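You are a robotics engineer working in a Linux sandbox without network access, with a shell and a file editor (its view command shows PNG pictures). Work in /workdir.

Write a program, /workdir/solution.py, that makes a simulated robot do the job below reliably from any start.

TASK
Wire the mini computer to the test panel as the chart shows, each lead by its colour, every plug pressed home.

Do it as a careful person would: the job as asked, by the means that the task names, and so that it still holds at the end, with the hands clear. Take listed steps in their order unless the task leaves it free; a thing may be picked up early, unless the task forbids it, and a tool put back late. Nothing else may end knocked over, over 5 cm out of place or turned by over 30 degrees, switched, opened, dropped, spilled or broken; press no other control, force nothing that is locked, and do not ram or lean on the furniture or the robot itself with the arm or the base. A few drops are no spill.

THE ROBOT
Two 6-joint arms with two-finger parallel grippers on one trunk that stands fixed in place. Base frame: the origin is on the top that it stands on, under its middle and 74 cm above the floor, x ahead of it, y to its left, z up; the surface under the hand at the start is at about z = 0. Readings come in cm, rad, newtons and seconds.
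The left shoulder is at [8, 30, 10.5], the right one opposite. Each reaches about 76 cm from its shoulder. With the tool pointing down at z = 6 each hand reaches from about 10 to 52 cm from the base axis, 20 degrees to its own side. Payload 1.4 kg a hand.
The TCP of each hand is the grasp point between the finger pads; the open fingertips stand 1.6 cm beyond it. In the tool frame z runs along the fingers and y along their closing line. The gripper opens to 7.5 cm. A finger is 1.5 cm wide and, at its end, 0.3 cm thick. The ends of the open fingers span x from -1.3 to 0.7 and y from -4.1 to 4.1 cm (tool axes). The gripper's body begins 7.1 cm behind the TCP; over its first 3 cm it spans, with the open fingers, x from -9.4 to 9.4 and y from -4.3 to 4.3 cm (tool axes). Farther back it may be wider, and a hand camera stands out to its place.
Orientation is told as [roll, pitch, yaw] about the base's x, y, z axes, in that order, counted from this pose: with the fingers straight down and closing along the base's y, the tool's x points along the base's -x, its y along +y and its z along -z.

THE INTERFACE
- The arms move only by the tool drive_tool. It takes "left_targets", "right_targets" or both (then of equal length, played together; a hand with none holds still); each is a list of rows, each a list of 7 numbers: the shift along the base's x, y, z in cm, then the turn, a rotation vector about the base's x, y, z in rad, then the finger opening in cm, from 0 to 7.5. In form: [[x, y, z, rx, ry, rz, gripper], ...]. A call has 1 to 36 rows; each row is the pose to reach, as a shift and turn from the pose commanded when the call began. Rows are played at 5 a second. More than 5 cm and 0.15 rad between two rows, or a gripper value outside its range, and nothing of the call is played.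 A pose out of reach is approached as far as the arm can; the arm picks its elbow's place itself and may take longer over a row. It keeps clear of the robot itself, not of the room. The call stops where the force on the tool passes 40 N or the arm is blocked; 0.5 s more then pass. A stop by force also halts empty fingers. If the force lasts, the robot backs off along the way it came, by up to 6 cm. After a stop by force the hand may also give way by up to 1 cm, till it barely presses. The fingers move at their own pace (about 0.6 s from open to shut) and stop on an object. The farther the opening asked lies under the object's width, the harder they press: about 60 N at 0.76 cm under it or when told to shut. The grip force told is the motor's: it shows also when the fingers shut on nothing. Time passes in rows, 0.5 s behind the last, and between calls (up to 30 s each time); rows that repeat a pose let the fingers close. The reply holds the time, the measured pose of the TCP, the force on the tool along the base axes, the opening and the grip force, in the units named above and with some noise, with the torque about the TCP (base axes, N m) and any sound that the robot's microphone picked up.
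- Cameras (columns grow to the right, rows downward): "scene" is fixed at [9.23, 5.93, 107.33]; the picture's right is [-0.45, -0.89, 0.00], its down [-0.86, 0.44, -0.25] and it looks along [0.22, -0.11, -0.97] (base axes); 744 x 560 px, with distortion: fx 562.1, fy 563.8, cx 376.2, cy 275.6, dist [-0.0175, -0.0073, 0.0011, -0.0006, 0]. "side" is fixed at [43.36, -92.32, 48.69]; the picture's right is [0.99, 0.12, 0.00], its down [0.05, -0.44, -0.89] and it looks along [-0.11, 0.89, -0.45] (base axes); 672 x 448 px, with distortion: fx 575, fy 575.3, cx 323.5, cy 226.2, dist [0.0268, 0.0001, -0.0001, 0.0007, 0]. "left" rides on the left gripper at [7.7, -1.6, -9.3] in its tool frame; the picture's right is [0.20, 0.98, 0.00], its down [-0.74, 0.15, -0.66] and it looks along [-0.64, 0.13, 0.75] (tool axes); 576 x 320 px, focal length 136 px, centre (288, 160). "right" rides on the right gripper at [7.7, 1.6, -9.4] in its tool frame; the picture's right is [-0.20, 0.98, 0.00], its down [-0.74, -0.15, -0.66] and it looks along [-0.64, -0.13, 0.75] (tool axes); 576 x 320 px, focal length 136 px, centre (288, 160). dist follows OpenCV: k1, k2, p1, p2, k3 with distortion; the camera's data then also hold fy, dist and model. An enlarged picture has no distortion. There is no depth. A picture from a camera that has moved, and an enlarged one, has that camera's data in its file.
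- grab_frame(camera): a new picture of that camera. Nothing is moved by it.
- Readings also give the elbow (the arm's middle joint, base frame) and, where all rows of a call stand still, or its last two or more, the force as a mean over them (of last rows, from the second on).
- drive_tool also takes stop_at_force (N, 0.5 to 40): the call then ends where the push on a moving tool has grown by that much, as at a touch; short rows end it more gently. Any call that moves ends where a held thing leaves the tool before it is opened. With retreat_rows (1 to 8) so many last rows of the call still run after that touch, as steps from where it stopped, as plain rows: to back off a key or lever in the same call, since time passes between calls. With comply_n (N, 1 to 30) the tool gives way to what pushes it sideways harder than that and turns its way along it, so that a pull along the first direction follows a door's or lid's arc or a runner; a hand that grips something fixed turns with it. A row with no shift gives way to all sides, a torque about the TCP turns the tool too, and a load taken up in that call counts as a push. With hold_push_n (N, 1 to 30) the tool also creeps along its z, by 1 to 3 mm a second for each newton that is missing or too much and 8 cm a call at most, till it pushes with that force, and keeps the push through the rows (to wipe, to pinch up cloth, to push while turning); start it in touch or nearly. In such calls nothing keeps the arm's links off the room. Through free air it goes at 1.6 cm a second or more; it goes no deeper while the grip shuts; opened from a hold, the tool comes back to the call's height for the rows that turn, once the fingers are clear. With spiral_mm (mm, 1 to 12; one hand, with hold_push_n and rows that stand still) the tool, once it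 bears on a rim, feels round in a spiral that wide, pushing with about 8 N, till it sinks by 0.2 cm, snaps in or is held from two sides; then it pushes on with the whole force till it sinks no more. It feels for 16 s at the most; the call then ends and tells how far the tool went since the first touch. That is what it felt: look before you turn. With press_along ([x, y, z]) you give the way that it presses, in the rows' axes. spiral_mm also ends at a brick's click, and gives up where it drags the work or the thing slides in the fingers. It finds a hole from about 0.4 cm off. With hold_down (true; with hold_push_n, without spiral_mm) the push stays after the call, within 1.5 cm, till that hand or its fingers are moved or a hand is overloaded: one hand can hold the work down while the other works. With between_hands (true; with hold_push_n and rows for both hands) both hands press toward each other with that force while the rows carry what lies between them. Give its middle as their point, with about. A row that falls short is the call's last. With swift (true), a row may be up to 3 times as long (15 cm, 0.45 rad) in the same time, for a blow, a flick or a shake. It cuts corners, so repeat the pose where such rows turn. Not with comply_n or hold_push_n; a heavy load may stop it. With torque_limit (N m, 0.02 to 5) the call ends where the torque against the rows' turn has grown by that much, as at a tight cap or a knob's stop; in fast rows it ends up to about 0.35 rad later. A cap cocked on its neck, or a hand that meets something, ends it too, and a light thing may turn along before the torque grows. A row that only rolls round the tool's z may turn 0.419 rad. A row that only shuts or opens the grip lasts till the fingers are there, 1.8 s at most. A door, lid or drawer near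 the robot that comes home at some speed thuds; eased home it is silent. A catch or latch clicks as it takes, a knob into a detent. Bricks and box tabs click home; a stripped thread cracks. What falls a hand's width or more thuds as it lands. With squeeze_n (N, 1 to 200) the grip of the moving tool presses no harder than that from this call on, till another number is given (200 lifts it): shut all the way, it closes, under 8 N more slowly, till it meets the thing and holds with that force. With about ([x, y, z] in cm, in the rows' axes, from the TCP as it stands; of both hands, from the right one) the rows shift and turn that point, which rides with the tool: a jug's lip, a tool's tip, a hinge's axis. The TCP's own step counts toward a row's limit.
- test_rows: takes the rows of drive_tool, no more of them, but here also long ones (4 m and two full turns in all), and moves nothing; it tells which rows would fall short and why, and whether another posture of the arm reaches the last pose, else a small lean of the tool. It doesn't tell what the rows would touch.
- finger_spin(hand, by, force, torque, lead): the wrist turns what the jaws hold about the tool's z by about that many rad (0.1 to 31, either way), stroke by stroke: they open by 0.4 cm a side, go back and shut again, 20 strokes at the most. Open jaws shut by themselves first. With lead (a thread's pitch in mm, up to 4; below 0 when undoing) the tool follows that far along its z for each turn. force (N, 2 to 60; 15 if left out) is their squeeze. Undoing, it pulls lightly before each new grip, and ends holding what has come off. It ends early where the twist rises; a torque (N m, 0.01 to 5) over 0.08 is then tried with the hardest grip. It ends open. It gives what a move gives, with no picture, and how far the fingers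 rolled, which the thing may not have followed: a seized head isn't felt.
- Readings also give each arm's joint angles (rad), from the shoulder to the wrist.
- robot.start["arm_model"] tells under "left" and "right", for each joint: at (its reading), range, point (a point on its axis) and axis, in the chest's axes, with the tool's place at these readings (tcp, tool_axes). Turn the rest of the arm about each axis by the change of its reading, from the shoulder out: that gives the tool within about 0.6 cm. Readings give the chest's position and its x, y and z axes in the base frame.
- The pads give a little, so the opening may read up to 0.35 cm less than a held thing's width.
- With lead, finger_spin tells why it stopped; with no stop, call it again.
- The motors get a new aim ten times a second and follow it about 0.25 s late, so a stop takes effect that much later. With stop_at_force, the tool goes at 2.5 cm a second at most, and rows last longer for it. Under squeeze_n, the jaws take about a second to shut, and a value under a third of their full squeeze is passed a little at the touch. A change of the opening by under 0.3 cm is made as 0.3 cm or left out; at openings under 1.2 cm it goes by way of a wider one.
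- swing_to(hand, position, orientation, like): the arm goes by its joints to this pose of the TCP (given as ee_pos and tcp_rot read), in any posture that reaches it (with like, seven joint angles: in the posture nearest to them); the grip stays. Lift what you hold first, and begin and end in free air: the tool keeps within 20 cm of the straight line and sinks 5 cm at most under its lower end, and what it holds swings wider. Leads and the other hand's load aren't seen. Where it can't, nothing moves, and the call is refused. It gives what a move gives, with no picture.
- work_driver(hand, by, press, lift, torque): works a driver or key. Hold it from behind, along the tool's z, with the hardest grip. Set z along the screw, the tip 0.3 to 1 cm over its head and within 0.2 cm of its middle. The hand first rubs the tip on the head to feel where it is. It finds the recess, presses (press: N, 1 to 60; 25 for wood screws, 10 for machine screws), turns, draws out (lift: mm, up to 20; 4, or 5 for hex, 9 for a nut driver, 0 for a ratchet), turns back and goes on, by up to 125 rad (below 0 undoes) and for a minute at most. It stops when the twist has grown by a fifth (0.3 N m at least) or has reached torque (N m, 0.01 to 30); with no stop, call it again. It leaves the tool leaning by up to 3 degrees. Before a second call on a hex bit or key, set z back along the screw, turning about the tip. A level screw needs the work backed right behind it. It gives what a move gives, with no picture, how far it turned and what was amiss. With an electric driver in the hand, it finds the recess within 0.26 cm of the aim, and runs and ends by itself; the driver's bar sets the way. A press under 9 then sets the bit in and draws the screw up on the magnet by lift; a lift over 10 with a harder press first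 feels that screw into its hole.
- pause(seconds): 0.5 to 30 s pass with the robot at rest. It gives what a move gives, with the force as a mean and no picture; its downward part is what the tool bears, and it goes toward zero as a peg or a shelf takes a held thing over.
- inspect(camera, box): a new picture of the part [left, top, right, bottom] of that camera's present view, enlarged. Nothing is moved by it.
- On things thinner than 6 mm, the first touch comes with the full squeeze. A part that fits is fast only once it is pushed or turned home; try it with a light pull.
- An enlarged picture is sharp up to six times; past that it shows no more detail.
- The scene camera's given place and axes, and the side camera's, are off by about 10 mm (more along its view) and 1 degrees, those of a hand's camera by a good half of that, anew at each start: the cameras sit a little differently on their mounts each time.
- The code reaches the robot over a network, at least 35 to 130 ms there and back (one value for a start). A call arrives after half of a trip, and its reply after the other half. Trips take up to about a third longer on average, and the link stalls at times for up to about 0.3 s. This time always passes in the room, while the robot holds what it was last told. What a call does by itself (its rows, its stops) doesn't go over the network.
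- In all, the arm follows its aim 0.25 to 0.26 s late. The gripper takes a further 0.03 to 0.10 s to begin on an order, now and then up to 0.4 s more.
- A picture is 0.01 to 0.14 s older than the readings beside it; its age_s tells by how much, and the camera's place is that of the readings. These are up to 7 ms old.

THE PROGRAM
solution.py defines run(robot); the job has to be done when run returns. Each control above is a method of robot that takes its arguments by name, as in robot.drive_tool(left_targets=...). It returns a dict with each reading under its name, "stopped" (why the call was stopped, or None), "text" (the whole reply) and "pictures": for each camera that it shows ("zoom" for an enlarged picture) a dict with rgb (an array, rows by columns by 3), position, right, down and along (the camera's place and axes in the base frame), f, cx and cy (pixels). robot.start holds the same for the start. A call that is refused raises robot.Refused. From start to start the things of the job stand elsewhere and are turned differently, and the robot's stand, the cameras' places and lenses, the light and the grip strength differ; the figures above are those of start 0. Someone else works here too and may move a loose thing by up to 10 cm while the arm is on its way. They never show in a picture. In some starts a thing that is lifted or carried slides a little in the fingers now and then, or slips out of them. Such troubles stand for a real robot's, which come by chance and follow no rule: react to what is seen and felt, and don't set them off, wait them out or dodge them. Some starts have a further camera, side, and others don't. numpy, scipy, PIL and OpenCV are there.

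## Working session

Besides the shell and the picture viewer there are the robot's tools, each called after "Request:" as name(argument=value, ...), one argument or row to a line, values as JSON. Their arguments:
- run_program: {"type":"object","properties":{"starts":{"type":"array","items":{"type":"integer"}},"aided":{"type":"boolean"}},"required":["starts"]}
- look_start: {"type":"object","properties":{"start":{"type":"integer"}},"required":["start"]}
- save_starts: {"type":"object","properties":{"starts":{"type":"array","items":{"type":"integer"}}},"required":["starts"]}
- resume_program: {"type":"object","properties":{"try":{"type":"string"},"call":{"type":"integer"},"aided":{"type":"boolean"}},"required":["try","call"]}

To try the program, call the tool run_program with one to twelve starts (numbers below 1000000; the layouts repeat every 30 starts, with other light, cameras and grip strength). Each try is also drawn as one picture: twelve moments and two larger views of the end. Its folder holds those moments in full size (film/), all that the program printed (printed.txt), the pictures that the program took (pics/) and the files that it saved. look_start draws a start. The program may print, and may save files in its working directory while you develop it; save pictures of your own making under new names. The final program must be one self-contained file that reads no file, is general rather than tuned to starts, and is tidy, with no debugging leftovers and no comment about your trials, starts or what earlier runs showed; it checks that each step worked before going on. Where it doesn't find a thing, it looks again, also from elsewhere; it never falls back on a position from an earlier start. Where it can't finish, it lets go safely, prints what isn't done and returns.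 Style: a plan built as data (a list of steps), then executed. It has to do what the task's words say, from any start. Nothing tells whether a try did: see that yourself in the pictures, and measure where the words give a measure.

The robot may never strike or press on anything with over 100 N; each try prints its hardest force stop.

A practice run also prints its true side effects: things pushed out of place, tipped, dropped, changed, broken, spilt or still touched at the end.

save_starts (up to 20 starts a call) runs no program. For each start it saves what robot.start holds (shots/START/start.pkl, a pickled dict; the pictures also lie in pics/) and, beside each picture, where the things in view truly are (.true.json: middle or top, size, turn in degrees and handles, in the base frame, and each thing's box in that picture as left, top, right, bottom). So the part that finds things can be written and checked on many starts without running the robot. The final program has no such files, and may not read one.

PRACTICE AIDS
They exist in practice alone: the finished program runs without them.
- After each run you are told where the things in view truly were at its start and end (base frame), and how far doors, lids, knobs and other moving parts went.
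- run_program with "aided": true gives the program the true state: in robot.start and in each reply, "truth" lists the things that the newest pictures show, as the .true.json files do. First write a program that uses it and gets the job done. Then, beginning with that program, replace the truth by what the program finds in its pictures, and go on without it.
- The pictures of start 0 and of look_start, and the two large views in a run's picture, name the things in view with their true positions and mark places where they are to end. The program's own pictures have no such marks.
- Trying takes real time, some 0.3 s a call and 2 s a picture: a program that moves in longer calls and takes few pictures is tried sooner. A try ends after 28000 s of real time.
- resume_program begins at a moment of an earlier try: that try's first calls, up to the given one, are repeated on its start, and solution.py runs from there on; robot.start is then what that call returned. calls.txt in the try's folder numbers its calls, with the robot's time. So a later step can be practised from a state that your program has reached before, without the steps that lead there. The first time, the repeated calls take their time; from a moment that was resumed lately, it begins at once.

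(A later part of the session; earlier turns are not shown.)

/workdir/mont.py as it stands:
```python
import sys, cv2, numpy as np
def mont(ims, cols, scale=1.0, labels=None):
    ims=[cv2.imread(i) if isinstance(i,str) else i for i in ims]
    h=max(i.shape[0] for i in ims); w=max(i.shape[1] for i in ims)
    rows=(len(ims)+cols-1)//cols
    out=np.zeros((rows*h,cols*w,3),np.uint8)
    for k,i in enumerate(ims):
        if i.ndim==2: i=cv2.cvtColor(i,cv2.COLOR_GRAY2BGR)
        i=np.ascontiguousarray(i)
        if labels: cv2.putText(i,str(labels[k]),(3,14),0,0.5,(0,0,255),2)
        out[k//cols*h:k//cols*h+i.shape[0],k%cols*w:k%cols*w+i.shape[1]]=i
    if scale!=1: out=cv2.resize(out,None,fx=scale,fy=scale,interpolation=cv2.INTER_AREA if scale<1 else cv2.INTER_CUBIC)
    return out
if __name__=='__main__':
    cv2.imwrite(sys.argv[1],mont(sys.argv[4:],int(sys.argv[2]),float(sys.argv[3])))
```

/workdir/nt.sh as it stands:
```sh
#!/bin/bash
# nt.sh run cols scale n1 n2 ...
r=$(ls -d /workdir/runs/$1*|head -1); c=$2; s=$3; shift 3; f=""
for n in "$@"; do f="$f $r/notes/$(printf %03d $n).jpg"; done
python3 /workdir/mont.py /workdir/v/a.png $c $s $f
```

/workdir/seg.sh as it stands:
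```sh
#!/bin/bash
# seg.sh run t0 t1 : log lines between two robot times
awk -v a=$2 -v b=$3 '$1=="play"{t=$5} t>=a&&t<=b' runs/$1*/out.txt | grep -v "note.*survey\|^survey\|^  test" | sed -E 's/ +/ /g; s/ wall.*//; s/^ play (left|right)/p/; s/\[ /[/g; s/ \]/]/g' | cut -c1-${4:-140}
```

Request:
run_program(
  starts=[62,71,56,42,40,19],
)

```text
start 62: the program ran to its end; ended at 1209 s after 735 calls; force stops 2, the hardest at 40 N; side effects: none; picture: runs/037_start62/film.png
truly, at the start (base frame, cm): black test lead middle [23.0, 2.0, 0.3]; black lead plug middle [20.8, 34.2, 0.6], turned 4.0 degrees; black lead plug middle [25.3, -30.3, 0.6], turned -176.0 degrees; green test lead middle [35.0, -6.4, 0.3]; green lead plug middle [35.4, 25.1, 0.6], turned 12.0 degrees; green lead plug middle [31.6, -38.0, 0.6], turned 175.0 degrees; red test lead middle [16.3, -9.9, 0.2]; red lead plug middle [15.8, 22.6, 0.5], turned 1.0 degrees; red lead plug middle [16.9, -42.3, 0.5], turned -179.0 degrees; white test lead middle [32.1, -11.8, 0.4]; white lead plug middle [30.2, 20.6, 0.5], turned 5.0 degrees; white lead plug middle [35.5, -44.0, 0.5], turned -174.0 degrees; yellow test lead middle [34.8, 1.5, 0.3]; yellow lead plug middle [31.7, 33.6, 0.6], turned 3.0 degrees; yellow lead plug middle [35.4, -30.7, 0.6], turned 178.0 degrees; wiring chart middle [61.3, -12.8, 17.9], turned -91.0 degrees
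truly, at the end (base frame, cm): black test lead middle [26.0, 1.6, 1.6]; black lead plug middle [38.9, 23.0, 4.6], turned -90.0 degrees; black lead plug middle [38.9, -20.0, 4.6], turned -90.0 degrees; green test lead middle [27.1, -1.2, 1.5]; green lead plug middle [38.9, 19.0, 4.5], turned -90.0 degrees; green lead plug middle [38.9, -24.0, 4.6], turned -90.0 degrees; red test lead middle [27.4, -8.9, 1.9]; red lead plug middle [39.0, 15.0, 4.5], turned -90.0 degrees; red lead plug middle [39.0, -32.0, 4.6], turned -91.0 degrees; white test lead middle [26.9, -5.9, 1.5]; white lead plug middle [39.0, 11.1, 4.6], turned -93.0 degrees; white lead plug middle [39.0, -28.0, 4.6], turned -91.0 degrees; yellow test lead middle [23.8, -11.2, 1.0]; yellow lead plug middle [18.2, 18.8, 0.9], turned -40.0 degrees; yellow lead plug middle [39.0, -35.9, 4.6], turned -93.0 degrees; thumb nut middle [25.2, -52.3, 1.6], turned 180.0 degrees
The left hand was to plug the white lead into USB B, but: the fingers do not get down beside the lead
The left hand was to make room at the yellow plug, but: stopped in row 4 (left hand): the held thing left the tool; the commanded pose is now the measured one
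The left hand was to plug the yellow lead into LAN, but: the lead is not where it was
The left hand was to plug the yellow lead into LAN, but: the lead is not where it was
The left hand was to plug the yellow lead into LAN, but: the lead is not where it was
The left hand was to plug the yellow lead into LAN, but: the lead is not where it was
The left hand was to plug the yellow lead into LAN, but: the lead is not where it was
Not done: the yellow lead is not home in LAN

start 71: the program ran to its end; ended at 799 s after 500 calls; force stops 0; side effects: none; picture: runs/037_start71/film.png
truly, at the start (base frame, cm): black test lead middle [15.1, -13.9, 0.3]; black lead plug middle [15.3, 18.5, 0.6], turned 0.0 degrees; black lead plug middle [15.0, -46.2, 0.6], turned 180.0 degrees; green test lead middle [30.1, -13.4, 0.3]; green lead plug middle [33.9, 18.8, 0.6], turned -6.0 degrees; green lead plug middle [27.5, -45.6, 0.6], turned 174.0 degrees; red test lead middle [11.7, -13.2, 0.2]; red lead plug middle [12.3, 19.3, 0.5], turned -1.0 degrees; red lead plug middle [11.1, -45.6, 0.5], turned 179.0 degrees; white test lead middle [37.6, -12.2, 0.2]; white lead plug middle [37.9, 20.2, 0.5], turned 0.0 degrees; white lead plug middle [37.5, -44.7, 0.5], turned 180.0 degrees; yellow test lead middle [31.7, -5.4, 0.3]; yellow lead plug middle [28.9, 26.5, 0.6], turned 3.0 degrees; yellow lead plug middle [34.1, -37.4, 0.6], turned -177.0 degrees; thumb nut middle [25.2, -52.3, 1.6], turned 180.0 degrees
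truly, at the end (base frame, cm): black test lead middle [26.0, 1.0, 1.7]; black lead plug middle [38.9, 23.0, 4.5], turned -90.0 degrees; black lead plug middle [38.9, -20.0, 4.5], turned -90.0 degrees; green test lead middle [27.0, -4.7, 1.6]; green lead plug middle [38.9, 19.0, 4.5], turned -90.0 degrees; green lead plug middle [38.9, -24.0, 4.5], turned -89.0 degrees; red test lead middle [27.2, -8.9, 2.3]; red lead plug middle [39.0, 15.0, 4.5], turned -90.0 degrees; red lead plug middle [39.0, -32.0, 4.5], turned -91.0 degrees; white test lead middle [24.8, -8.2, 1.6]; white lead plug middle [39.0, 10.9, 4.6], turned -89.0 degrees; white lead plug middle [39.0, -28.0, 4.6], turned -90.0 degrees; yellow test lead middle [28.0, -11.6, 1.4]; yellow lead plug middle [39.1, 7.0, 4.6], turned -90.0 degrees; yellow lead plug middle [39.0, -36.0, 4.6], turned -90.0 degrees; thumb nut middle [25.2, -52.3, 1.6], turned 180.0 degrees
All ten plugs are home.

start 56: the program ran to its end; ended at 882 s after 557 calls; force stops 3, the hardest at 40 N; side effects: none; picture: runs/037_start56/film.png
truly, at the start (base frame, cm): black test lead middle [32.0, 3.4, 0.3]; black lead plug middle [31.7, 35.7, 0.6], turned 1.0 degrees; black lead plug middle [32.3, -29.0, 0.6], turned -179.0 degrees; green test lead middle [25.9, 1.6, 0.3]; green lead plug middle [24.2, 33.5, 0.6], turned 1.0 degrees; green lead plug middle [27.5, -30.5, 0.6], turned -176.0 degrees; red test lead middle [15.8, 6.2, 0.3]; red lead plug middle [17.7, 37.8, 0.5], turned -4.0 degrees; red lead plug middle [11.8, -24.2, 0.5], turned -170.0 degrees; white test lead middle [24.0, -9.6, 0.2]; white lead plug middle [26.0, 22.6, 0.5], turned -3.0 degrees; white lead plug middle [22.4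, -42.0, 0.5], turned 177.0 degrees; yellow test lead middle [13.5, -11.7, 0.3]; yellow lead plug middle [16.0, 20.0, 0.6], turned -7.0 degrees; yellow lead plug middle [13.8, -43.9, 0.6], turned 178.0 degrees; wiring chart middle [56.5, -7.0, 17.9], turned -90.0 degrees
truly, at the end (base frame, cm): black test lead middle [22.4, 1.6, 1.6]; black lead plug middle [33.9, 23.0, 4.5], turned -90.0 degrees; black lead plug middle [33.9, -20.0, 4.5], turned -90.0 degrees; green test lead middle [23.0, -0.4, 1.5]; green lead plug middle [33.9, 19.0, 4.5], turned -90.0 degrees; green lead plug middle [33.9, -23.9, 4.5], turned -91.0 degrees; red test lead middle [22.5, -8.9, 2.0]; red lead plug middle [34.0, 15.0, 4.5], turned -90.0 degrees; red lead plug middle [34.0, -32.0, 4.6], turned -91.0 degrees; white test lead middle [22.3, -10.0, 1.6]; white lead plug middle [34.0, 11.1, 4.6], turned -90.0 degrees; white lead plug middle [34.0, -28.0, 4.6], turned -89.0 degrees; yellow test lead middle [21.6, -13.3, 1.5]; yellow lead plug middle [34.0, 7.0, 4.5], turned -90.0 degrees; yellow lead plug middle [34.0, -36.0, 4.5], turned -91.0 degrees; thumb nut middle [20.2, -52.3, 1.6], turned 180.0 degrees
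The right hand was to plug the red lead into DISK, but: the fingers do not get down beside the lead
All ten plugs are home.

start 42: the program ran to its end; ended at 1247 s after 903 calls; force stops 0; side effects: none; picture: runs/037_start42/film.png
truly, at the start (base frame, cm): black test lead middle [36.5, 6.2, 0.3]; black lead plug middle [42.9, 37.8, 0.6], turned -12.0 degrees; black lead plug middle [30.7, -25.3, 0.6], turned -180.0 degrees; green test lead middle [34.3, 2.1, 0.4]; green lead plug middle [32.9, 34.3, 0.6], turned 2.0 degrees; green lead plug middle [36.2, -29.8, 0.6], turned 171.0 degrees; red test lead middle [14.3, -12.9, 0.2]; red lead plug middle [12.4, 19.5, 0.5], turned 3.0 degrees; red lead plug middle [16.1, -45.3, 0.5], turned -177.0 degrees; white test lead middle [32.3, -10.1, 0.2]; white lead plug middle [29.7, 22.2, 0.5], turned 6.0 degrees; white lead plug middle [35.6, -42.3, 0.5], turned -173.0 degrees; yellow test lead middle [25.3, -2.6, 0.3]; yellow lead plug middle [28.3, 29.7, 0.6], turned -5.0 degrees; yellow lead plug middle [22.2, -35.0, 0.6], turned 175.0 degrees; wiring chart middle [61.2, -12.6, 17.9], turned -90.0 degrees
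truly, at the end (base frame, cm): black test lead middle [29.3, -2.7, 2.8]; black lead plug middle [39.6, 18.4, 1.4], turned 1.0 degrees; black lead plug middle [38.9, -20.0, 4.6], turned -90.0 degrees; green test lead middle [26.5, -2.0, 1.4]; green lead plug middle [38.9, 19.0, 4.6], turned -90.0 degrees; green lead plug middle [38.9, -24.0, 4.5], turned -90.0 degrees; red test lead middle [27.0, -8.8, 2.4]; red lead plug middle [39.0, 15.0, 4.5], turned -90.0 degrees; red lead plug middle [39.0, -32.0, 4.6], turned -91.0 degrees; white test lead middle [25.7, -8.0, 1.6]; white lead plug middle [39.0, 11.1, 4.6], turned -91.0 degrees; white lead plug middle [39.0, -28.0, 4.6], turned -91.0 degrees; yellow test lead middle [26.4, -13.9, 1.6]; yellow lead plug middle [39.0, 7.0, 4.6], turned -89.0 degrees; yellow lead plug middle [39.0, -36.0, 4.6], turned -91.0 degrees; thumb nut middle [25.2, -52.3, 1.6], turned 180.0 degrees
The left hand was to plug the black lead into POWER, but: the lead is not where it was
The left hand was to plug the black lead into POWER, but: the lead is not where it was
The left hand was to plug the black lead into POWER, but: the plug is not to be seen
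The left hand was to plug the black lead into POWER, but: the lead is out of reach
The left hand was to plug the black lead into POWER, but: the plug is not to be seen
The left hand was to plug the black lead into POWER, but: the plug is not to be seen
The left hand was to plug the black lead into POWER, but: the plug is not to be seen
The left hand was to plug the black lead into POWER, but: the lead is not where it was
The left hand was to plug the black lead into POWER, but: the lead is not where it was
The left hand was to plug the black lead into POWER, but: the lead is not where it was
The left hand was to plug the black lead into POWER, but: the lead is out of reach
The left hand was to plug the black lead into POWER, but: the lead is not where it was
The left hand was to plug the black lead into POWER, but: the plug is not to be seen
The left hand was to plug the black lead into POWER, but: the plug is not to be seen
The left hand was to plug the black lead into POWER, but: the plug is not to be seen
The left hand was to plug the black lead into POWER, but: the lead is not where it was
The left hand was to plug the black lead into POWER, but: the plug is not to be seen
The left hand was to plug the black lead into POWER, but: the plug is not to be seen
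The left hand was to plug the black lead into POWER, but: the lead is not where it was
Not done: the black lead is not home in POWER

start 40: the program ran to its end; ended at 894 s after 549 calls; force stops 1, the hardest at 40 N; side effects: none; picture: runs/037_start40/film.png
truly, at the start (base frame, cm): black test lead middle [20.4, 4.9, 0.3]; black lead plug middle [22.0, 37.2, 0.6], turned -3.0 degrees; black lead plug middle [18.9, -27.4, 0.6], turned 177.0 degrees; green test lead middle [26.5, 1.9, 0.3]; green lead plug middle [25.4, 34.3, 0.6], turned 2.0 degrees; green lead plug middle [27.6, -30.4, 0.6], turned -178.0 degrees; red test lead middle [16.4, 4.6, 0.2]; red lead plug middle [17.7, 36.9, 0.5], turned -4.0 degrees; red lead plug middle [11.5, -27.3, 0.5], turned 161.0 degrees; white test lead middle [31.9, 0.4, 0.2]; white lead plug middle [31.6, 32.9, 0.5], turned 1.0 degrees; white lead plug middle [32.3, -32.0, 0.5], turned -179.0 degrees; yellow test lead middle [14.9, -8.0, 0.3]; yellow lead plug middle [11.8, 24.1, 0.6], turned 4.0 degrees; yellow lead plug middle [17.0, -40.0, 0.6], turned -170.0 degrees; new mainboard middle [34.5, -56.5, 4.2], turned -90.0 degrees
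truly, at the end (base frame, cm): black test lead middle [21.4, 6.2, 1.5]; black lead plug middle [33.9, -15.0, 4.5], turned -90.0 degrees; green test lead middle [21.6, 2.5, 1.5]; green lead plug middle [33.9, 24.0, 4.5], turned -90.0 degrees; green lead plug middle [33.9, -19.0, 4.6], turned -90.0 degrees; red test lead middle [22.0, -3.7, 2.0]; red lead plug middle [34.0, -27.0, 4.6], turned -90.0 degrees; white test lead middle [21.1, -1.4, 1.5]; white lead plug middle [34.0, 16.0, 4.6], turned -91.0 degrees; white lead plug middle [34.0, -23.0, 4.6], turned -90.0 degrees; yellow test lead middle [21.4, -9.5, 1.8]; yellow lead plug middle [34.0, 12.0, 4.6], turned -90.0 degrees; yellow lead plug middle [34.1, -31.0, 4.6], turned -90.0 degrees; thumb nut middle [20.2, -47.3, 1.6], turned 180.0 degrees; spacer middle [15.8, -47.3, 1.7], turned -90.0 degrees; thumb nut middle [20.2, -51.9, 1.6], turned 180.0 degrees
The right hand was to plug the black lead into SUPPLY, but: the fingers do not get down beside the lead
The left hand was to plug the white lead into USB B, but: the lead is out of reach there
All ten plugs are home.

start 19: the program ran to its end; ended at 746 s after 454 calls; force stops 2, the hardest at 40 N; side effects: none; picture: runs/037_start19/film.png
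truly, at the start (base frame, cm): black test lead middle [33.7, 6.8, 0.3]; black lead plug middle [33.5, 39.1, 0.6], turned 1.0 degrees; black lead plug middle [34.4, -25.6, 0.6], turned -180.0 degrees; green test lead middle [35.3, -3.0, 0.3]; green lead plug middle [35.8, 28.5, 0.6], turned 9.0 degrees; green lead plug middle [31.6, -34.5, 0.6], turned 176.0 degrees; red test lead middle [13.9, -5.2, 0.2]; red lead plug middle [13.5, 27.3, 0.5], turned 1.0 degrees; red lead plug middle [14.4, -37.6, 0.5], turned -179.0 degrees; white test lead middle [28.8, -12.4, 0.2]; white lead plug middle [28.5, 20.0, 0.5], turned 1.0 degrees; white lead plug middle [29.2, -44.9, 0.5], turned -179.0 degrees; yellow test lead middle [23.3, -4.7, 0.3]; yellow lead plug middle [20.9, 27.7, 0.6], turned 4.0 degrees; yellow lead plug middle [25.7, -37.2, 0.6], turned -176.0 degrees; thumb nut middle [25.2, -52.3, 1.6], turned 180.0 degrees
truly, at the end (base frame, cm): black test lead middle [26.9, 1.9, 1.4]; black lead plug middle [38.9, 23.0, 4.5], turned -90.0 degrees; black lead plug middle [38.9, -20.0, 4.5], turned -90.0 degrees; green test lead middle [26.7, -1.1, 1.6]; green lead plug middle [38.9, 19.0, 4.6], turned -90.0 degrees; green lead plug middle [38.9, -23.9, 4.5], turned -90.0 degrees; red test lead middle [27.3, -8.7, 2.0]; red lead plug middle [39.0, 15.0, 4.6], turned -90.0 degrees; red lead plug middle [39.0, -32.0, 4.6], turned -91.0 degrees; white test lead middle [25.8, -9.7, 1.5]; white lead plug middle [39.0, 11.0, 4.6], turned -90.0 degrees; white lead plug middle [39.0, -28.0, 4.6], turned -89.0 degrees; yellow test lead middle [26.1, -13.7, 1.8]; yellow lead plug middle [39.0, 7.0, 4.5], turned -90.0 degrees; yellow lead plug middle [39.1, -36.0,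 4.6], turned -90.0 degrees; thumb nut middle [25.2, -52.3, 1.6], turned 180.0 degrees
The left hand was to plug the yellow lead into LAN, but: the lead is out of reach there
All ten plugs are home.
```

```bash
cd /workdir; for s in 62 42 71 56 40 19; do echo "== $s"; python3 sm.py 037_start$s | cut -c1-900; done
```

```text
== 62
S2 
35 R yellow(room): 0.81(36.0 -31.1)-90 | SHIFT i1 r2.7 n4 | grip -0.34 n6 | bed(27 -11)-49 c-0.6 | S2 0.66(24.6 -14.9)-51 
64 R white: 0.86(36.1 -44.6)-83 | grip -0.14 n11 | DONE | S2 
107 R black: 0.66(25.9 -30.8)-90 | grip -0.06 n18 | DONE | S2 
154 R green: 0.77(32.1 -38.2)-96 | STOP row 6 (right hand): the force on the tool passed its limit  | grip -0.05 n26 | DONE | S2 
202 R yellow: 0.72(26.0 -15.6)-38 | grip -0.11 n33 | DONE | S2 
247 R red: 0.86(17.1 -42.8)-90 | SHIFT i0 r2.9 n39 | grip -0.09 n41 | bed(24 -42)-92 c-2.8 | S1 0.80(25.5 -41.3)-81 | grip -0.14 n44 | DONE | S4 0.88(14.7 21.6)89 
334 L green(room): 0.72(33.4 25.6)105 | SHIFT i1 r2.4 n58 | grip -0.37 n60 | bed(28 32)92 c-2.7 | S2 0.83(29.5 31.7)96 
363 L white: 0.63(30.1 20.2)89 | HIGH 1.057 | HIGH 1.101 | HIGH 1.131 | !! the fingers do not get down beside the lead n70 
391 L white: 0.63(30.1 20.2)89 | S8 0.54(28.8 20.6)89 | SHIFT i15 r1.7 n79 | grip -0.37 n81 | bed(34 30)77 c-1.1 | S2 0.82(27.9 23.3)111 | SHIFT i0 r2.7 n85 | grip -0.09 n87 | bed(26 21)63 c-2.6 | S1 0.84(25.5 21.4)96 | grip -0.12 n90 | DONE | S4 
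527 L black: 0.70(19.5 32.7)96 | SHIFT i0 r2.5 n98 | grip -0.06 n100 | bed(24 32)92 c-2.9 | S1 0.76(22.7 32.3)89 | grip -0.06 n103 | felt -0.426 | DONE | S2 
603 L yellow(room): 0.74(32.7 19.1)75 | SHIFT i6 r1.5 n110 | HIGH 0.49 | grip -0.37 n112 | STOP row 4 (left hand): the held thing left the tool; the comman | !! stopped in row 4 (left hand): the held thing left th n112 | S2 0.77(32.9 19.0)75 
633 L yellow(room): 0.77(32.9 19.0)75 | SHIFT i9 r1.8 n115 | grip -0.34 n117 | bed(22 17)49 c-0.0 | S2 0.56(26.9 6.9)0 
663 L yellow: 0.56(26.9 6.9)0 | !! the lead is not where it was n121 
669 L yellow: 0.56(26.9 6.9)0 | S4 0.57(26.2 7.2)-6 | SHIFT i3 r1.8 n126 | STOP row 5 (left hand): the force on the tool passed its limit a | HIGH 0.36 | grip -0.32 n128 | bed(33 17)34 c-0.2 | S2 0.62(31.6 9.8)-36 | grip -0.3 n134 | ONSIDE | S2 0.65(31.6 9.6)-36 | SHIFT i12 r2.0 n137 | grip -0.26 n139 | bed(21 19)49 c2.5 | S2 0.67(27.4 10.6)-15 | HIGH 0.346 | grip -0.3 n145 | ONSIDE | S3 0.57(26.5 11.2)-15 | SHIFT i1 r1.8 n149 | HIGH 0.46 | grip -0.37 n151 | bed(33 21)20 c17.4 | S3 0.56(24.1 18.2)-165 | SHIFT i1 r1.7 n155 | HIGH 0.38 | grip -0.37 n157 | bed(27 15)20 c7.2 | S1 0.64(27.0 14.5)6 | !! the lead is not where it was n162 | S2 0.66(26.7 15.1)0 
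856 L yellow: 0.66(26.7 15.1)0 | SHIFT i4 r2.0 n165 | grip -0.18 n167 | bed(21 19)49 c2.3 | S2 0.83(20.7 18.0)59 | !! the lead is not where it was n173 
894 L yellow: 0.83(20.7 18.0)59 | S2 0.72(20.7 17.9)59 | SHIFT i1 r2.5 n176 | grip -0.34 n178 | bed(21 15)20 c6.5 | S2 0.81(20.7 16.6)36 | !! the lead is not where it was n184 | S2 0.69(20.7 16.6)36 
941 L green: 0.82(30.1 31.7)105 | grip -0.07 n188 | DONE | S2 
994 L red: 0.84(15.5 20.6)89 | SHIFT i0 r2.2 n195 | grip -0.09 n197 | bed(24 25)63 c-1.5 | S2 0.83(24.3 23.1)75 | grip -0.09 n201 | DONE | S2 
1066 L yellow: 0.71(20.7 16.7)36 | SHIFT i1 r3.8 n207 | HIGH 0.345 | grip -0.32 n209 | bed(21 15)20 c12.0 | S2 0.83(18.1 17.9)53 | !! the lead is not where it was n215 
1106 L yellow: 0.83(18.1 17.9)53 | check black 0.806 -0.096 5.53 
1109 L black(reseat): | RESEAT black True 
1138 L green(reseat): | RESEAT green True 
1165 L red(reseat): | RESEAT red True
== 42
S2 
35 R green(room): 0.75(36.3 -30.2)-98 | SHIFT i1 r3.0 n4 | grip -0.31 n6 | bed(28 -30)-77 c-2.5 | S2 0.82(27.1 -30.4)-83 
65 R black: 0.69(30.8 -25.6)-90 | grip -0.05 n10 | DONE | S2 
111 R white: 0.82(35.2 -42.2)-83 | grip -0.12 n17 | DONE | S2 
158 R green: 0.79(27.0 -30.4)-83 | grip -0.07 n26 | DONE | S2 
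202 R red: 0.86(15.4 -45.3)-90 | SHIFT i0 r2.9 n32 | grip -0.1 n34 | bed(27 -40)-92 c-2.5 | S1 0.80(27.7 -40.6)-81 | grip -0.12 n37 | DONE | S2 
269 R yellow: 0.81(22.0 -35.1)-96 | grip -0.1 n44 | DONE | S7 0.79(26.9 18.7)81 
335 L white(room): 0.85(29.9 20.8)98 | SHIFT i1 r2.2 n61 | grip -0.35 n63 | bed(25 26)77 c-2.5 | S8 0.81(25.5 27.2)75 
385 L black: 0.54(42.8 34.4)-105 | SHIFT i1 r2.5 n72 | !! the lead is not where it was n73 
392 L black: 0.54(42.8 34.4)-105 | S7 0.56(41.9 33.5)75 | grip -0.05 n82 | DONE | S2 
459 L white: 0.78(25.2 26.8)75 | grip -0.12 n89 | DONE | S2 
512 L yellow: 0.66(27.5 18.9)75 | grip -0.1 n96 | DONE | S2 
556 L red: 0.67(12.8 18.9)89 | SHIFT i0 r2.2 n102 | grip -0.1 n105 | bed(21 19)49 c-1.6 | S2 0.81(22.3 18.7)59 | grip -0.14 n109 | DONE | S2 
632 L green: 0.76(33.0 31.7)96 | grip -0.07 n116 | DONE | check black 0.0 0.0 0.0 | check black 0.0 0.0 0.0 | check black 0.0 0.0 0.0 | check black 0.0 0.0 0.0 
686 L green(reseat): 0.76(33.0 31.7)96 | RESEAT green True 
714 L red(reseat): | RESEAT red True | S8 
757 L black: | S8 0.36(45.0 0.8)135 | SHIFT i3 r1.8 n170 | !! the lead is not where it was n171 
779 L black: 0.36(45.0 0.8)135 | S8 | !! the plug is not to be seen n179 | S8 
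813 L black: | S8 0.40(27.2 46.4)173 | !! the lead is out of reach n196 
830 L black: 0.40(27.2 46.4)173 | S8 | !! the plug is not to be seen n204 | S8 
863 L black: | S8 | !! the plug is not to be seen n220 
880 L black: | S8 | !! the plug is not to be seen n228 | S8 0.38(45.0 0.8)135 
916 L black: 0.38(45.0 0.8)135 | SHIFT i3 r1.7 n242 | !! the lead is not where it was n243 
923 L black: 0.38(45.0 0.8)135 | S8 0.39(25.1 45.5)15 | SHIFT i0 r2.8 n252 | !! the lead is not where it was n253 | S8 
962 L black: | S8 0.37(13.6 44.8)173 | SHIFT i0 r2.9 n270 | !! the lead is not where it was n271 
985 L black: 0.37(13.6 44.8)173 | S8 0.38(19.1 47.4)173 | !! the lead is out of reach n280 | S8 
1019 L black: | S8 0.42(45.1 0.8)135 | SHIFT i6 r1.8 n297 | !! the lead is not where it was n298 
1043 L black: 0.42(45.1 0.8)135 | S8 | !! the plug is not to be seen n306 | S8 
1079 L black: | S8 | !! the plug is not to be seen n327 
1096 L black: | S8 | !! the plug is not to be seen n335 | S8 
1129 L black: | S8 0.42(45.0 0.8)135 | SHIFT i3 r1.8 n352 | !! the lead is not where it was n353 
1155 L black: 0.42(45.0 0.8)135 | S8 | !! the plug is not to be seen n361 | S8 
1189 L black: | S8 | !! the plug is not to be seen n377 
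1206 L black: | S8 0.40(45.0 0.8)135 | SHIFT i1 r1.4 n386 | !! the lead is not where it was n387
== 71
S2 
34 R white: 0.82(37.5 -45.5)-90 | SHIFT i0 r4.6 n4 | HIGH 0.38 | grip -0.05 n7 | bed(25 -40)-92 c-1.5 | S1 0.86(24.9 -41.1)-96 | grip -0.12 n10 | DONE | S2 
109 R black: 0.79(14.6 -47.8)-90 | SHIFT i0 r0.9 n16 | grip -0.04 n18 | bed(24 -40)-92 c-2.6 | S1 0.72(24.9 -41.6)-75 | grip -0.04 n21 | DONE | S2 
190 R yellow: 0.82(34.1 -37.9)-90 | grip -0.08 n30 | DONE | S2 
231 R green: 0.83(27.3 -46.5)-96 | grip -0.06 n37 | DONE | S2 
273 R red: 0.83(10.6 -46.7)-90 | SHIFT i1 r2.6 n43 | grip -0.36 n45 | bed(24 -40)-92 c-2.3 | S1 0.78(24.8 -41.0)-66 | grip -0.12 n48 | DONE | S3 0.85(11.7 19.8)83 
353 L white: 0.84(36.9 19.9)98 | SHIFT i0 r2.1 n61 | grip -0.05 n64 | bed(34 28)77 c-2.7 | S1 0.85(33.5 28.9)75 | grip -0.12 n68 | DONE | S3 
456 L yellow: 0.87(28.4 22.9)89 | grip -0.12 n80 | DONE | S3 
503 L green: 0.80(33.1 20.0)75 | grip -0.06 n88 | DONE | S3 
544 L black: 0.79(15.5 23.4)83 | SHIFT i1 r2.9 n95 | HIGH 0.415 | grip -0.32 n97 | bed(25 26)77 c-2.7 | S1 0.63(26.0 25.0)59 | grip -0.04 n100 | felt -0.207 | DONE | S3 
614 L red: 0.85(11.6 19.7)83 | SHIFT i1 r4.4 n108 | HIGH 0.475 | grip -0.36 n110 | bed(24 25)63 c-1.2 | S2 0.83(23.9 22.8)75 | grip -0.12 n114 | DONE | check black 0.705 -0.164 1.338 
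680 L black(reseat): | RESEAT black True 
709 L green(reseat): | RESEAT green True 
735 L red(reseat): 0.83(23.9 22.8)75 | RESEAT red True 
761 L yellow(reseat): | RESEAT yellow True
== 56
S3 
37 R black: 0.68(31.8 -28.8)-90 | SHIFT i0 r2.1 n5 | grip -0.06 n7 | bed(19 -15)-34 c-0.9 | S2 0.60(18.1 -15.8)-59 | grip -0.05 n11 | DONE | S3 
162 R green: 0.82(26.8 -30.3)-83 | grip -0.06 n28 | felt -0.245 | DONE | S3 
216 R white: 0.81(21.8 -42.0)-90 | grip -0.13 n37 | DONE | S3 
307 R yellow: 0.80(13.3 -43.6)-90 | SHIFT i0 r2.9 n51 | grip -0.11 n53 | bed(25 -36)-92 c-2.5 | S1 0.75(24.3 -38.5)-68 | grip -0.1 n57 | felt -0.201 | DONE | S3 
412 R red: 0.83(10.9 -26.0)-90 | SHIFT i5 r4.5 n70 | STOP row 5 (right hand): the force on the tool passed its limit  | HIGH 1.03 | STOP row 4 (right hand): the force on the tool passed its limit  | HIGH 1.04 | HIGH 0.93 | !! the fingers do not get down beside the lead n74 
437 R red: 0.83(10.9 -26.0)-90 | S3 0.82(10.9 -26.0)-90 | SHIFT i7 r4.1 n78 | HIGH 0.555 | grip -0.29 n80 | bed(23 -42)-92 c4.2 | S1 0.87(21.3 -38.8)-105 | grip -0.1 n83 | DONE | S2 0.87(16.6 23.0)89 
543 L white: 0.82(26.4 21.1)83 | HIGH 0.348 | grip -0.1 n100 | DONE | S2 
590 L black: 0.72(31.7 34.5)81 | grip -0.05 n107 | DONE | S2 
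635 L yellow: 0.79(16.3 16.6)105 | SHIFT i0 r1.7 n113 | STOP row 6 (left hand): the force on the tool passed its limit a | grip -0.01 n115 | bed(28 17)49 c0.0 | S1 0.78(29.1 17.0)53 | grip -0.11 n118 | DONE | S2 
711 L red: 0.82(16.3 21.4)75 | SHIFT i0 r2.4 n124 | STOP unreach | grip -0.1 n126 | bed(28 17)49 c0.2 | S1 0.77(28.6 16.1)45 | grip -0.12 n129 | DONE | S2 
781 L green: 0.84(24.4 32.2)89 | grip -0.06 n137 | DONE 
817 L green(reseat): 0.84(24.4 32.2)89 | RESEAT green True 
846 L red(reseat): | RESEAT red True
== 40
S2 
33 R white: 0.82(33.1 -31.8)-90 | SHIFT i0 r3.4 n4 | grip -0.05 n7 | bed(24 -21)-49 c-0.9 | S1 0.69(24.2 -22.7)-53 | grip -0.12 n10 | DONE | S2 
99 R black: 0.64(19.4 -27.5)-90 | SHIFT i0 r2.2 n16 | grip -0.05 n18 | bed(24 -28)-77 c-1.1 | S1 0.65(25.9 -29.3)-75 | HIGH 0.848 | HIGH 0.837 | HIGH 0.925 | !! the fingers do not get down beside the lead n23 
156 R black: 0.65(25.9 -29.3)-75 | S4 0.59(25.7 -28.7)-75 | SHIFT i3 r2.0 n28 | grip -0.34 n30 | bed(25 -36)-92 c1.5 | S1 0.68(25.3 -35.5)-90 | HIGH 0.38 | grip -0.05 n34 | DONE | S2 
252 R green: 0.79(28.6 -30.4)-83 | grip -0.08 n41 | DONE | S2 
298 R red: 0.83(12.1 -27.2)-111 | SHIFT i4 r2.0 n47 | grip -0.34 n49 | bed(24 -28)-77 c-1.3 | S1 0.76(22.1 -29.0)-90 | STOP row 6 (right hand): the force on the tool passed its limit  | HIGH 0.332 | grip -0.12 n52 | DONE | S2 
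396 R yellow: 0.75(17.4 -39.8)-81 | SHIFT i0 r2.9 n61 | grip -0.1 n64 | bed(25 -36)-92 c-2.8 | S1 0.77(27.4 -39.3)-75 | grip -0.12 n68 | DONE | S2 0.78(11.7 23.4)98 
469 L white: 0.81(31.5 32.2)81 | !! the lead is out of reach there n80 
476 L white: 0.81(31.5 32.2)81 | S2 0.72(31.5 32.3)81 | SHIFT i1 r4.8 n84 | grip -0.34 n86 | bed(29 24)77 c-2.2 | S2 0.83(32.4 28.8)59 | SHIFT i0 r4.7 n90 | grip -0.09 n93 | bed(29 30)92 c-1.8 | S1 0.86(29.7 30.9)83 | grip -0.12 n97 | DONE | S2 
585 L black: 0.76(21.7 33.5)89 | grip -0.05 n104 | DONE | S2 
638 L yellow: 0.77(11.7 23.4)98 | SHIFT i1 r3.1 n111 | HIGH 0.46 | grip -0.31 n113 | bed(28 11)34 c3.0 | S1 0.65(28.0 10.9)15 | grip -0.12 n116 | DONE | S2 
714 L red: 0.85(16.8 28.1)81 | SHIFT i3 r2.7 n123 | HIGH 0.46 | grip -0.32 n125 | bed(28 23)49 c4.0 | S1 0.77(27.7 22.0)45 | grip -0.11 n128 | DONE | S2 
783 L green: 0.86(25.4 34.2)89 | grip -0.06 n135 | felt -0.203 | DONE 
829 L green(reseat): 0.86(25.4 34.2)89 | RESEAT green True 
857 L red(reseat): | RESEAT red True | check green 1.0 -0.161 1.145
== 19
S2 
34 R green(room): 0.77(31.4 -34.3)-96 | SHIFT i1 r2.7 n4 | grip -0.35 n6 | bed(32 -29)-63 c0.3 | S3 0.78(30.7 -28.7)-59 
71 R black: 0.71(34.4 -25.4)-90 | grip -0.05 n11 | DONE | S2 
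134 R green: 0.66(31.3 -29.1)-59 | grip -0.05 n22 | DONE | S2 
177 R white: 0.87(29.0 -44.4)-90 | grip -0.12 n30 | DONE | S2 
229 R red: 0.86(14.1 -37.1)-90 | SHIFT i14 r8.0 n36 | HIGH 0.35 | grip -0.35 n38 | bed(32 -36)-77 c-1.7 | S2 0.86(21.2 -28.1)-135 | SHIFT i0 r2.2 n41 | grip -0.12 n43 | bed(32 -35)-63 c1.0 | S1 0.81(32.0 -34.1)-66 | grip -0.12 n46 | DONE | S2 
336 R yellow: 0.78(25.6 -36.9)-83 | grip -0.08 n53 | DONE | S2 0.72(21.6 20.4)89 
380 L green(room): 0.77(36.7 29.5)105 | SHIFT i0 r2.0 n65 | grip -0.05 n67 | bed(30 30)92 c-3.1 | S2 0.79(31.3 30.3)96 
408 L white: 0.87(29.2 19.9)89 | STOP row 6 (left hand): the force on the tool passed its limit a | grip -0.12 n72 | DONE | S2 
479 L green: 0.81(31.5 30.2)89 | grip -0.05 n82 | DONE | S2 
522 L yellow: 0.72(21.8 20.3)83 | !! the lead is out of reach there n88 
528 L yellow: 0.72(21.8 20.3)83 | S2 0.61(21.8 20.4)89 | SHIFT i1 r4.2 n91 | grip -0.39 n93 | bed(26 21)49 c-1.9 | S1 0.60(26.4 21.0)59 | grip -0.12 n96 | DONE | S2 
613 L black: 0.66(34.4 37.3)89 | HIGH 0.422 | grip -0.05 n104 | DONE | S2 
667 L red: 0.82(14.7 22.4)96 | SHIFT i1 r6.3 n110 | grip -0.31 n112 | bed(23 23)63 c-1.5 | S2 0.86(22.3 23.2)68 | STOP row 6 (left hand): the force on the tool passed its limit a | grip -0.12 n116 | DONE
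```

```bash
cd /workdir && ./seg.sh 037_start42 400 470 | cut -c1-170 | tail -62; ./nt.sh 037_start42 3 0.8 82 83 84 85 86 87 88 89 96
```

```text
p 6 t 401.1 at [18.7 11.98 11.66] err [-0.3 0.72 -0.34 1.46 0.3 -0.84] F [-2.8, 2.0, -1.6] gap 7.49
p 5 t 404.6 at [27.06 15.2 12.69] err [0.06 -0.06 -0.31 -0.22 -0.34 0.99] F [-2.2, 2.3, -2.2] gap 7.49
p 6 t 407.5 at [28.52 30.04 12.73] err [0.52 -0.22 -0.27 0.11 -0.11 0.96] F [3.6, 0.1, 0.4] gap 7.49
p 4 t 410.1 at [35.54 30.91 12.92] err [-0.37 -0.35 -0.08 0.11 0.4 0.51] F [-3.7, -0.8, -1.0] gap 7.49
p 5 t 412.9 at [35.78 18.35 12.87] err [-0.13 0.09 -0.13 -0.17 -0.28 -0.68] F [-3.8, 1.5, -1.3] gap 7.49
p 14 t 417.6 at [41.25 31.8 6.21] err [-0.11 -0.42 0.01 -0.85 0.48 -0.35] F [2.2, -0.3, 2.0] gap 2.6
 note 81 plug black 0.83 keep 74
lying 0.762 [42.74 33.82 0.] [-0.01 0.06 73.14]
grasp [-0. -0.46 -0.3] 0.0 1.596
p 13 t 421.0 at [42.23 33.07 3.07] err [0.04 0.05 -0.53 0.41 0.61 0.21] F [1.2, -0.9, -0.4] gap 2.6
 note 82 plug black 0.50 keep 75
lying 0.528 [42.5 34. 0.] [0.12 -0.1 73.41]
p 11 t 424.0 at [41.9 33.33 3.58] err [-0.04 0.18 -0.39 0.22 0.54 0.36] F [0.1, -1.0, -1.2] gap 2.6
p 13 t 427.2 at [42.19 33.06 2.] err [0.18 0.01 0.16 0.2 -0.37 0.21] F [-1.2, -0.3, 3.1] gap 2.58
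p 4 t 428.8 at [42.23 33.06 2.] err [0.22 0.01 0.16 0.14 -0.46 0.1] F [-0.9, -1.3, 0.8] gap 1.1
grip -0.05 [-0.17 -0.29 -0.25]
p 8 t 431.0 at [33.43 33.04 7.49] err [0.52 -0.04 -0.35 0.22 0.47 0.11] F [2.8, 0.6, 0.5] gap 1.08
p 10 t 433.6 at [26.94 22.32 7.58] err [-0.04 0.35 -0.79 1.23 0.84 1.37] F [-0.3, 0.1, -1.8] gap 1.08
 note 83 plug black 0.80 keep 76
held 0.795 [0.02 0.01 0.19 0.89 -1.03 0.07]
corner 0.015 -0.668
p 4 t 435.2 at [34.34 21.65 5.63] err [-0.07 -0.36 -0.16 -0.3 0.83 0.33] F [1.2, -1.5, 1.1] gap 1.08
 note 84 face 7/7 keep 77
sight 7
p 12 t 438.4 at [35.97 22.87 5.99] err [0.05 0.17 -0.41 0.48 0.55 0.54] F [0.1, 0.4, -0.4] gap 1.08
 note 85 face 8/8 keep 78
sight 8
tip [-0.84 0.12 -0.16 0.12 -0.06 0.15]
p 11 t 441.4 at [35.9 22.67 6.13] err [-0.01 0.09 -0.38 0.24 0.21 0.33] F [0.8, -0.5, -0.4] gap 1.08
tip [-0.85 -0.08 0.03 -0.2 -0.31 -0.16]
p 12 t 444.4 at [36.88 22.78 6.17] err [-0.31 0.13 -0.42 0.36 1.04 0.27] F [0.2, -0.1, 0.8] gap 1.08
tip [0.11 0.03 -0.06 0.07 0.72 -0.08]
p 11 t 447.2 at [36.87 22.67 6.18] err [-0. -0. -0.38 0.3 0.2 0.26] F [-1.9, 0.3, -2.1] gap 1.08
p 1 t 448.0 at [36.85 22.64 6.17] err [-0.01 0.08 -0.4 0.29 0.43 0.37] F [-1.4, 0.8, -1.5] gap 1.08
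tip [0.08 -0.12 -0.06 0.07 0.73 -0.2]
p 19 t 450.9 at [37.83 22.83 6.22] err [0.99 0.3 -0.34 0.08 -1.52 1.01] F [1.0, -0.1, -3.1] gap 1.08 snap
STOP stopped in row 12 (left hand): the arm was blocked; the commanded pose is now the measured one
p 1 t 451.7 at [37.74 22.81 6.14] err [-0.08 0.09 -0.48 0.23 0.54 0.29] F [1.1, -0.9, -2.3] gap 1.08
tip [1. 0.06 -0.03 -0.21 -0.9 0.31]
DONE black snap
p 4 t 453.4 at [37.76 22.81 6.16] err [-0.06 0.09 -0.46 0.23 0.54 0.29] F [-0.4, -0.5, -1.0] gap 2.39
p 3 t 454.6 at [36.62 22.95 12.33] err [0.8 0.23 -0.29 -0.22 -1.31 0.15] F [-1.0, -0.1, -1.6] gap 2.39
STEP left look at the loose plugs 454.6
p 6 t 456.4 at [33.45 25.3 13.1] err [0.45 0.04 0.1 0.74 -1.71 0.24] F [-3.4, 0.8, -1.5] gap 7.49
p 5 t 459.0 at [20.63 24.41 12.53] err [0.63 0.15 0.53 1.07 -1.76 -0.58] F [1.3, 2.2, 0.5] gap 7.49
order white yellow red green
STEP left plug the white lead into USB B 459.0
p 14 t 463.9 at [25.48 25.44 6.78] err [0.63 0.01 0.58 0.22 -0.06 -0.11] F [0.3, 1.2, 1.6] gap 2.93
 note 88 plug white 1.00 keep 81
lying 0.833 [25.21 26.03 0.07] [-1.76 3.07 78.53]
grasp [0. -0.46 0.] 6.209 2.3
p 13 t 467.4 at [25.35 25.18 4.13] err [0.44 0.11 0.13 1.28 0.02 0.13] F [-0.1, 0.2, -0.5] gap 3.93
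 note 89 plug white 0.99 keep 82
lying 0.766 [25.03 26.32 0.] [-1.61 2. 78.54]
```

View /workdir/v/a.png

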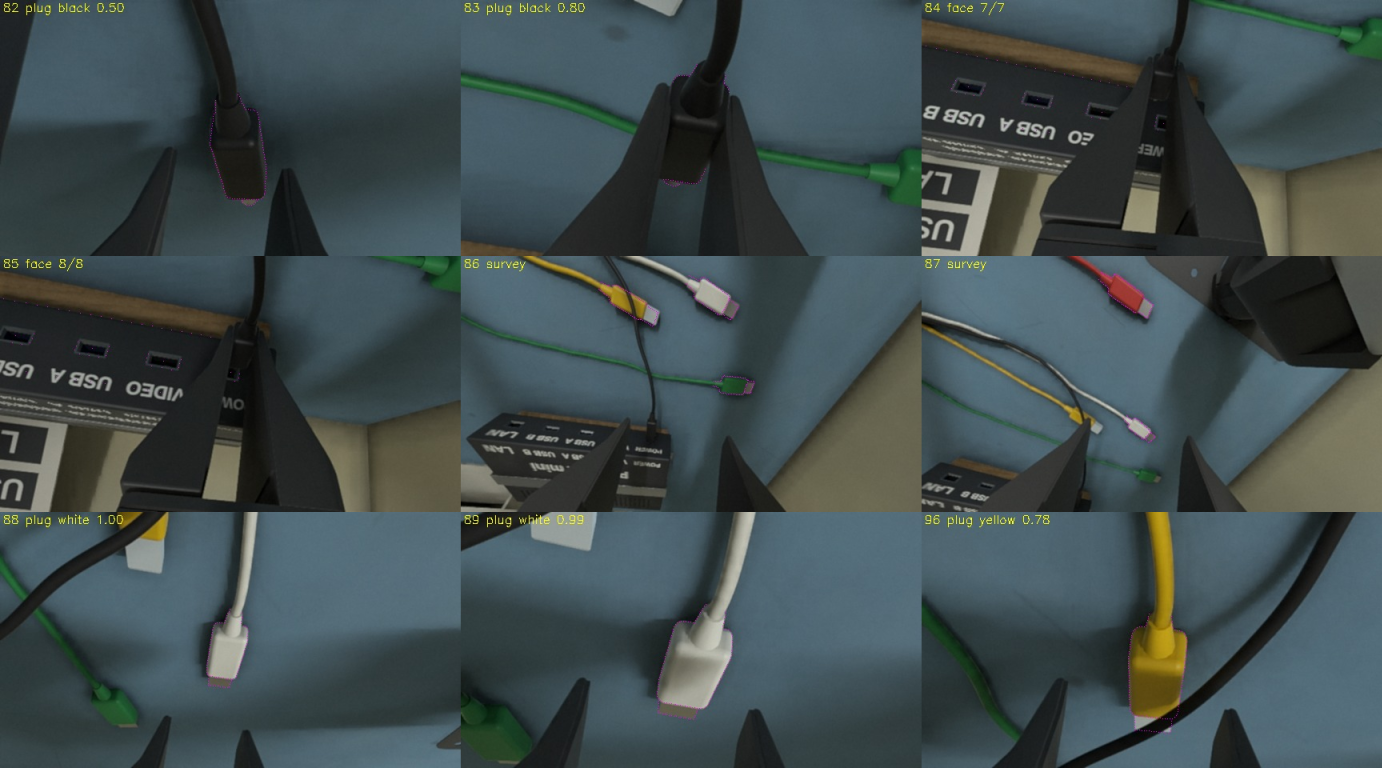

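```bash
cd /workdir && ./seg.sh 037_start42 615 690 | cut -c1-170 | grep -v "^tip\|^sight" | tail -62; ./nt.sh 037_start42 3 0.8 113 114 115 116 117 118 120 122 142
```

```text
STOP stopped in row 12 (left hand): the arm was blocked; the commanded pose is now the measured one
p 1 t 671.7 at [36.86 18.54 6.09] err [0.42 0.13 0.07 0.35 -0.71 0.58] F [1.4, 0.2, -1.9] gap 1.88
DONE green snap
p 4 t 673.5 at [36.86 18.53 6.09] err [0.42 0.12 0.07 0.35 -0.71 0.58] F [1.0, -1.1, -1.2] gap 3.19
p 3 t 674.6 at [35.14 18.54 11.66] err [0.7 0.13 -0.36 -0.17 -1.24 -0.2] F [0.2, 0.8, -1.3] gap 3.19
STEP left look at the loose plugs 674.6
STEP left check the plugs 674.6
p 3 t 675.9 at [33.69 16.19 18.08] err [0.78 0.19 0.08 -0.91 -1.88 -0.18] F [-0.8, 1.5, -1.6] gap 7.5
 note 120 face 21/21 keep 111
face 21 [40.52 14. 5.02 -0.04 0.01 0.01] [40.59 14.48 4.55 0. 0. -0.]
 note 121 plug black 0.00 keep 111
check black 0.0 0.0 0.0
 note 122 plug green 0.98 keep 111
check green 0.976 -0.072 0.814
 note 123 plug red 0.97 keep 111
check red 0.975 -0.126 -0.013
 note 124 plug white 0.90 keep 111
check white 0.905 -0.074 -2.5
 note 125 plug yellow 0.74 keep 111
check yellow 0.745 -0.006 1.349
p 4 t 679.1 at [30.18 8.06 18.03] err [0.27 0.06 0.03 -0.61 -0.91 -0.42] F [-2.2, 2.9, -1.9] gap 7.5
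 note 126 face 21/21 keep 112
face 21 [40.32 13.77 4.64 -0.06 -0.02 0.02] [40.25 14.32 4.55 0. 0. -0.]
 note 127 plug black 0.00 keep 112
check black 0.0 0.0 0.0
 note 128 plug green 0.97 keep 112
check green 0.972 -0.07 0.139
 note 129 plug red 1.00 keep 112
check red 1.0 -0.154 1.146
 note 130 plug white 1.00 keep 112
check white 1.0 -0.078 -0.281
 note 131 plug yellow 0.97 keep 112
check yellow 0.969 0.075 1.246
p 6 t 682.9 at [30.64 22.26 18.84] err [0.73 0.26 0.84 0.47 -0.62 1.14] F [1.0, -1.1, 1.8] gap 7.5
 note 132 face 21/21 keep 113
face 21 [41. 14.08 5.5 -0.05 0.03 0.01] [41.31 14.59 4.55 0. 0. -0.]
 note 133 plug black 0.00 keep 113
check black 0.0 0.0 0.0
 note 134 plug green 0.91 keep 113
check green 0.914 -0.084 -0.171
 note 135 plug red 0.86 keep 113
check red 0.857 -0.101 -1.201
 note 136 plug white 0.73 keep 113
check white 0.73 -0.109 -2.573
 note 137 plug yellow 0.57 keep 113
check yellow 0.568 -0.059 -0.845
p 3 t 686.0 at [27.83 15.64 18.87] err [0.92 -0.36 0.87 -1.42 -2.28 -0.61] F [0.0, 0.9, 0.9] gap 7.5
 note 138 face 21/21 keep 114
face 21 [40.65 13.9 5.18 -0.05 -0. 0.02] [40.58 14.32 4.55 0. 0. -0.]
 note 139 plug black 0.00 keep 114
check black 0.0 0.0 0.0
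 note 140 plug green 1.00 keep 114
check green 1.0 -0.119 0.475
 note 141 plug red 0.93 keep 114
check red 0.931 -0.157 -0.17
 note 142 plug white 0.97 keep 114
check white 0.966 -0.075 -1.485
 note 143 plug yellow 0.78 keep 114
check yellow 0.781 -0.007 1.87
STEP left press the green plug home 686.0
p 6 t 689.6 at [38. 18.24 12.04] err [0.49 0.1 0.94 0.42 -1.75 1.03] F [0.8, -0.3, 1.9] gap 3.19
 note 144 face 15/15 keep 115
```

View /workdir/v/a.png

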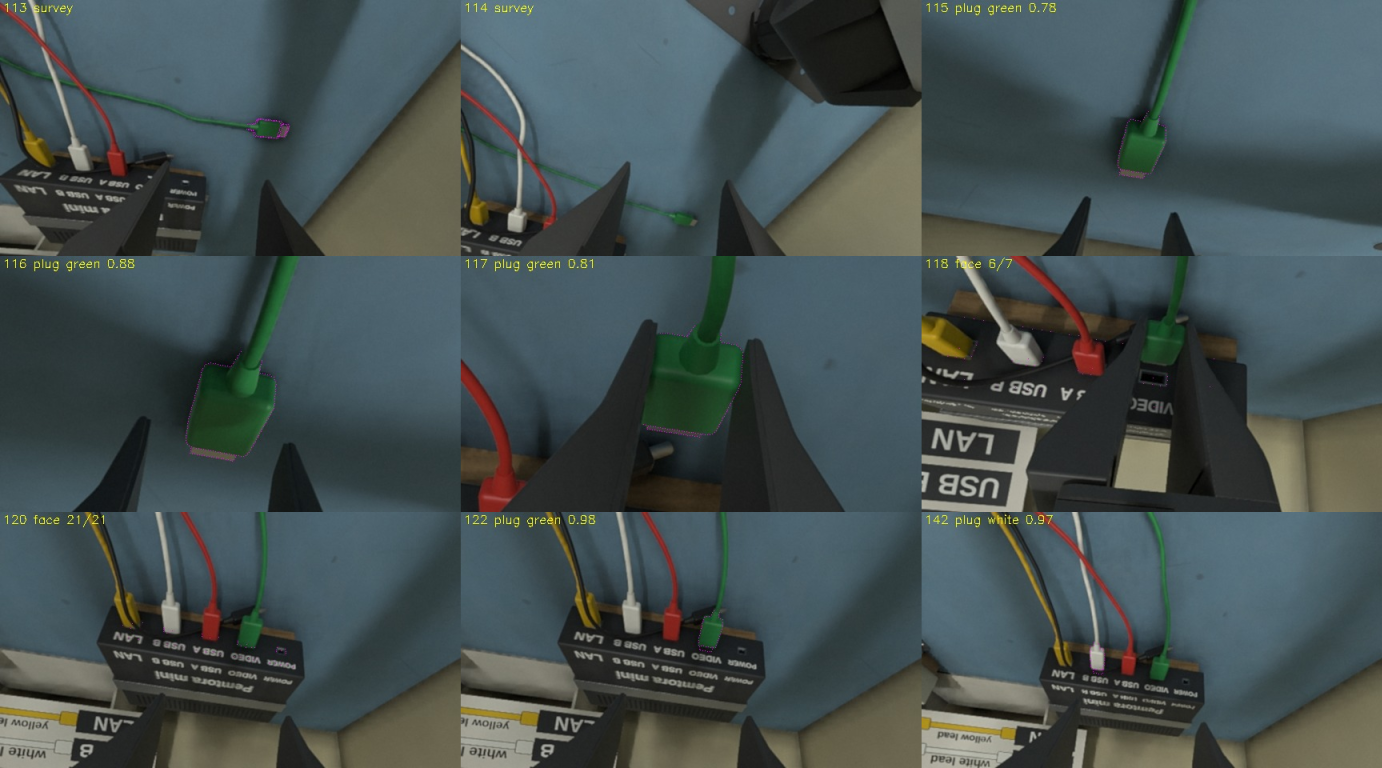

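```bash
cd /workdir && ./nt.sh 037_start62 4 0.6 53 54 68 70 78 79 108 110 117 119 121 132 134 162 173 215
```

```text
(no output)
```

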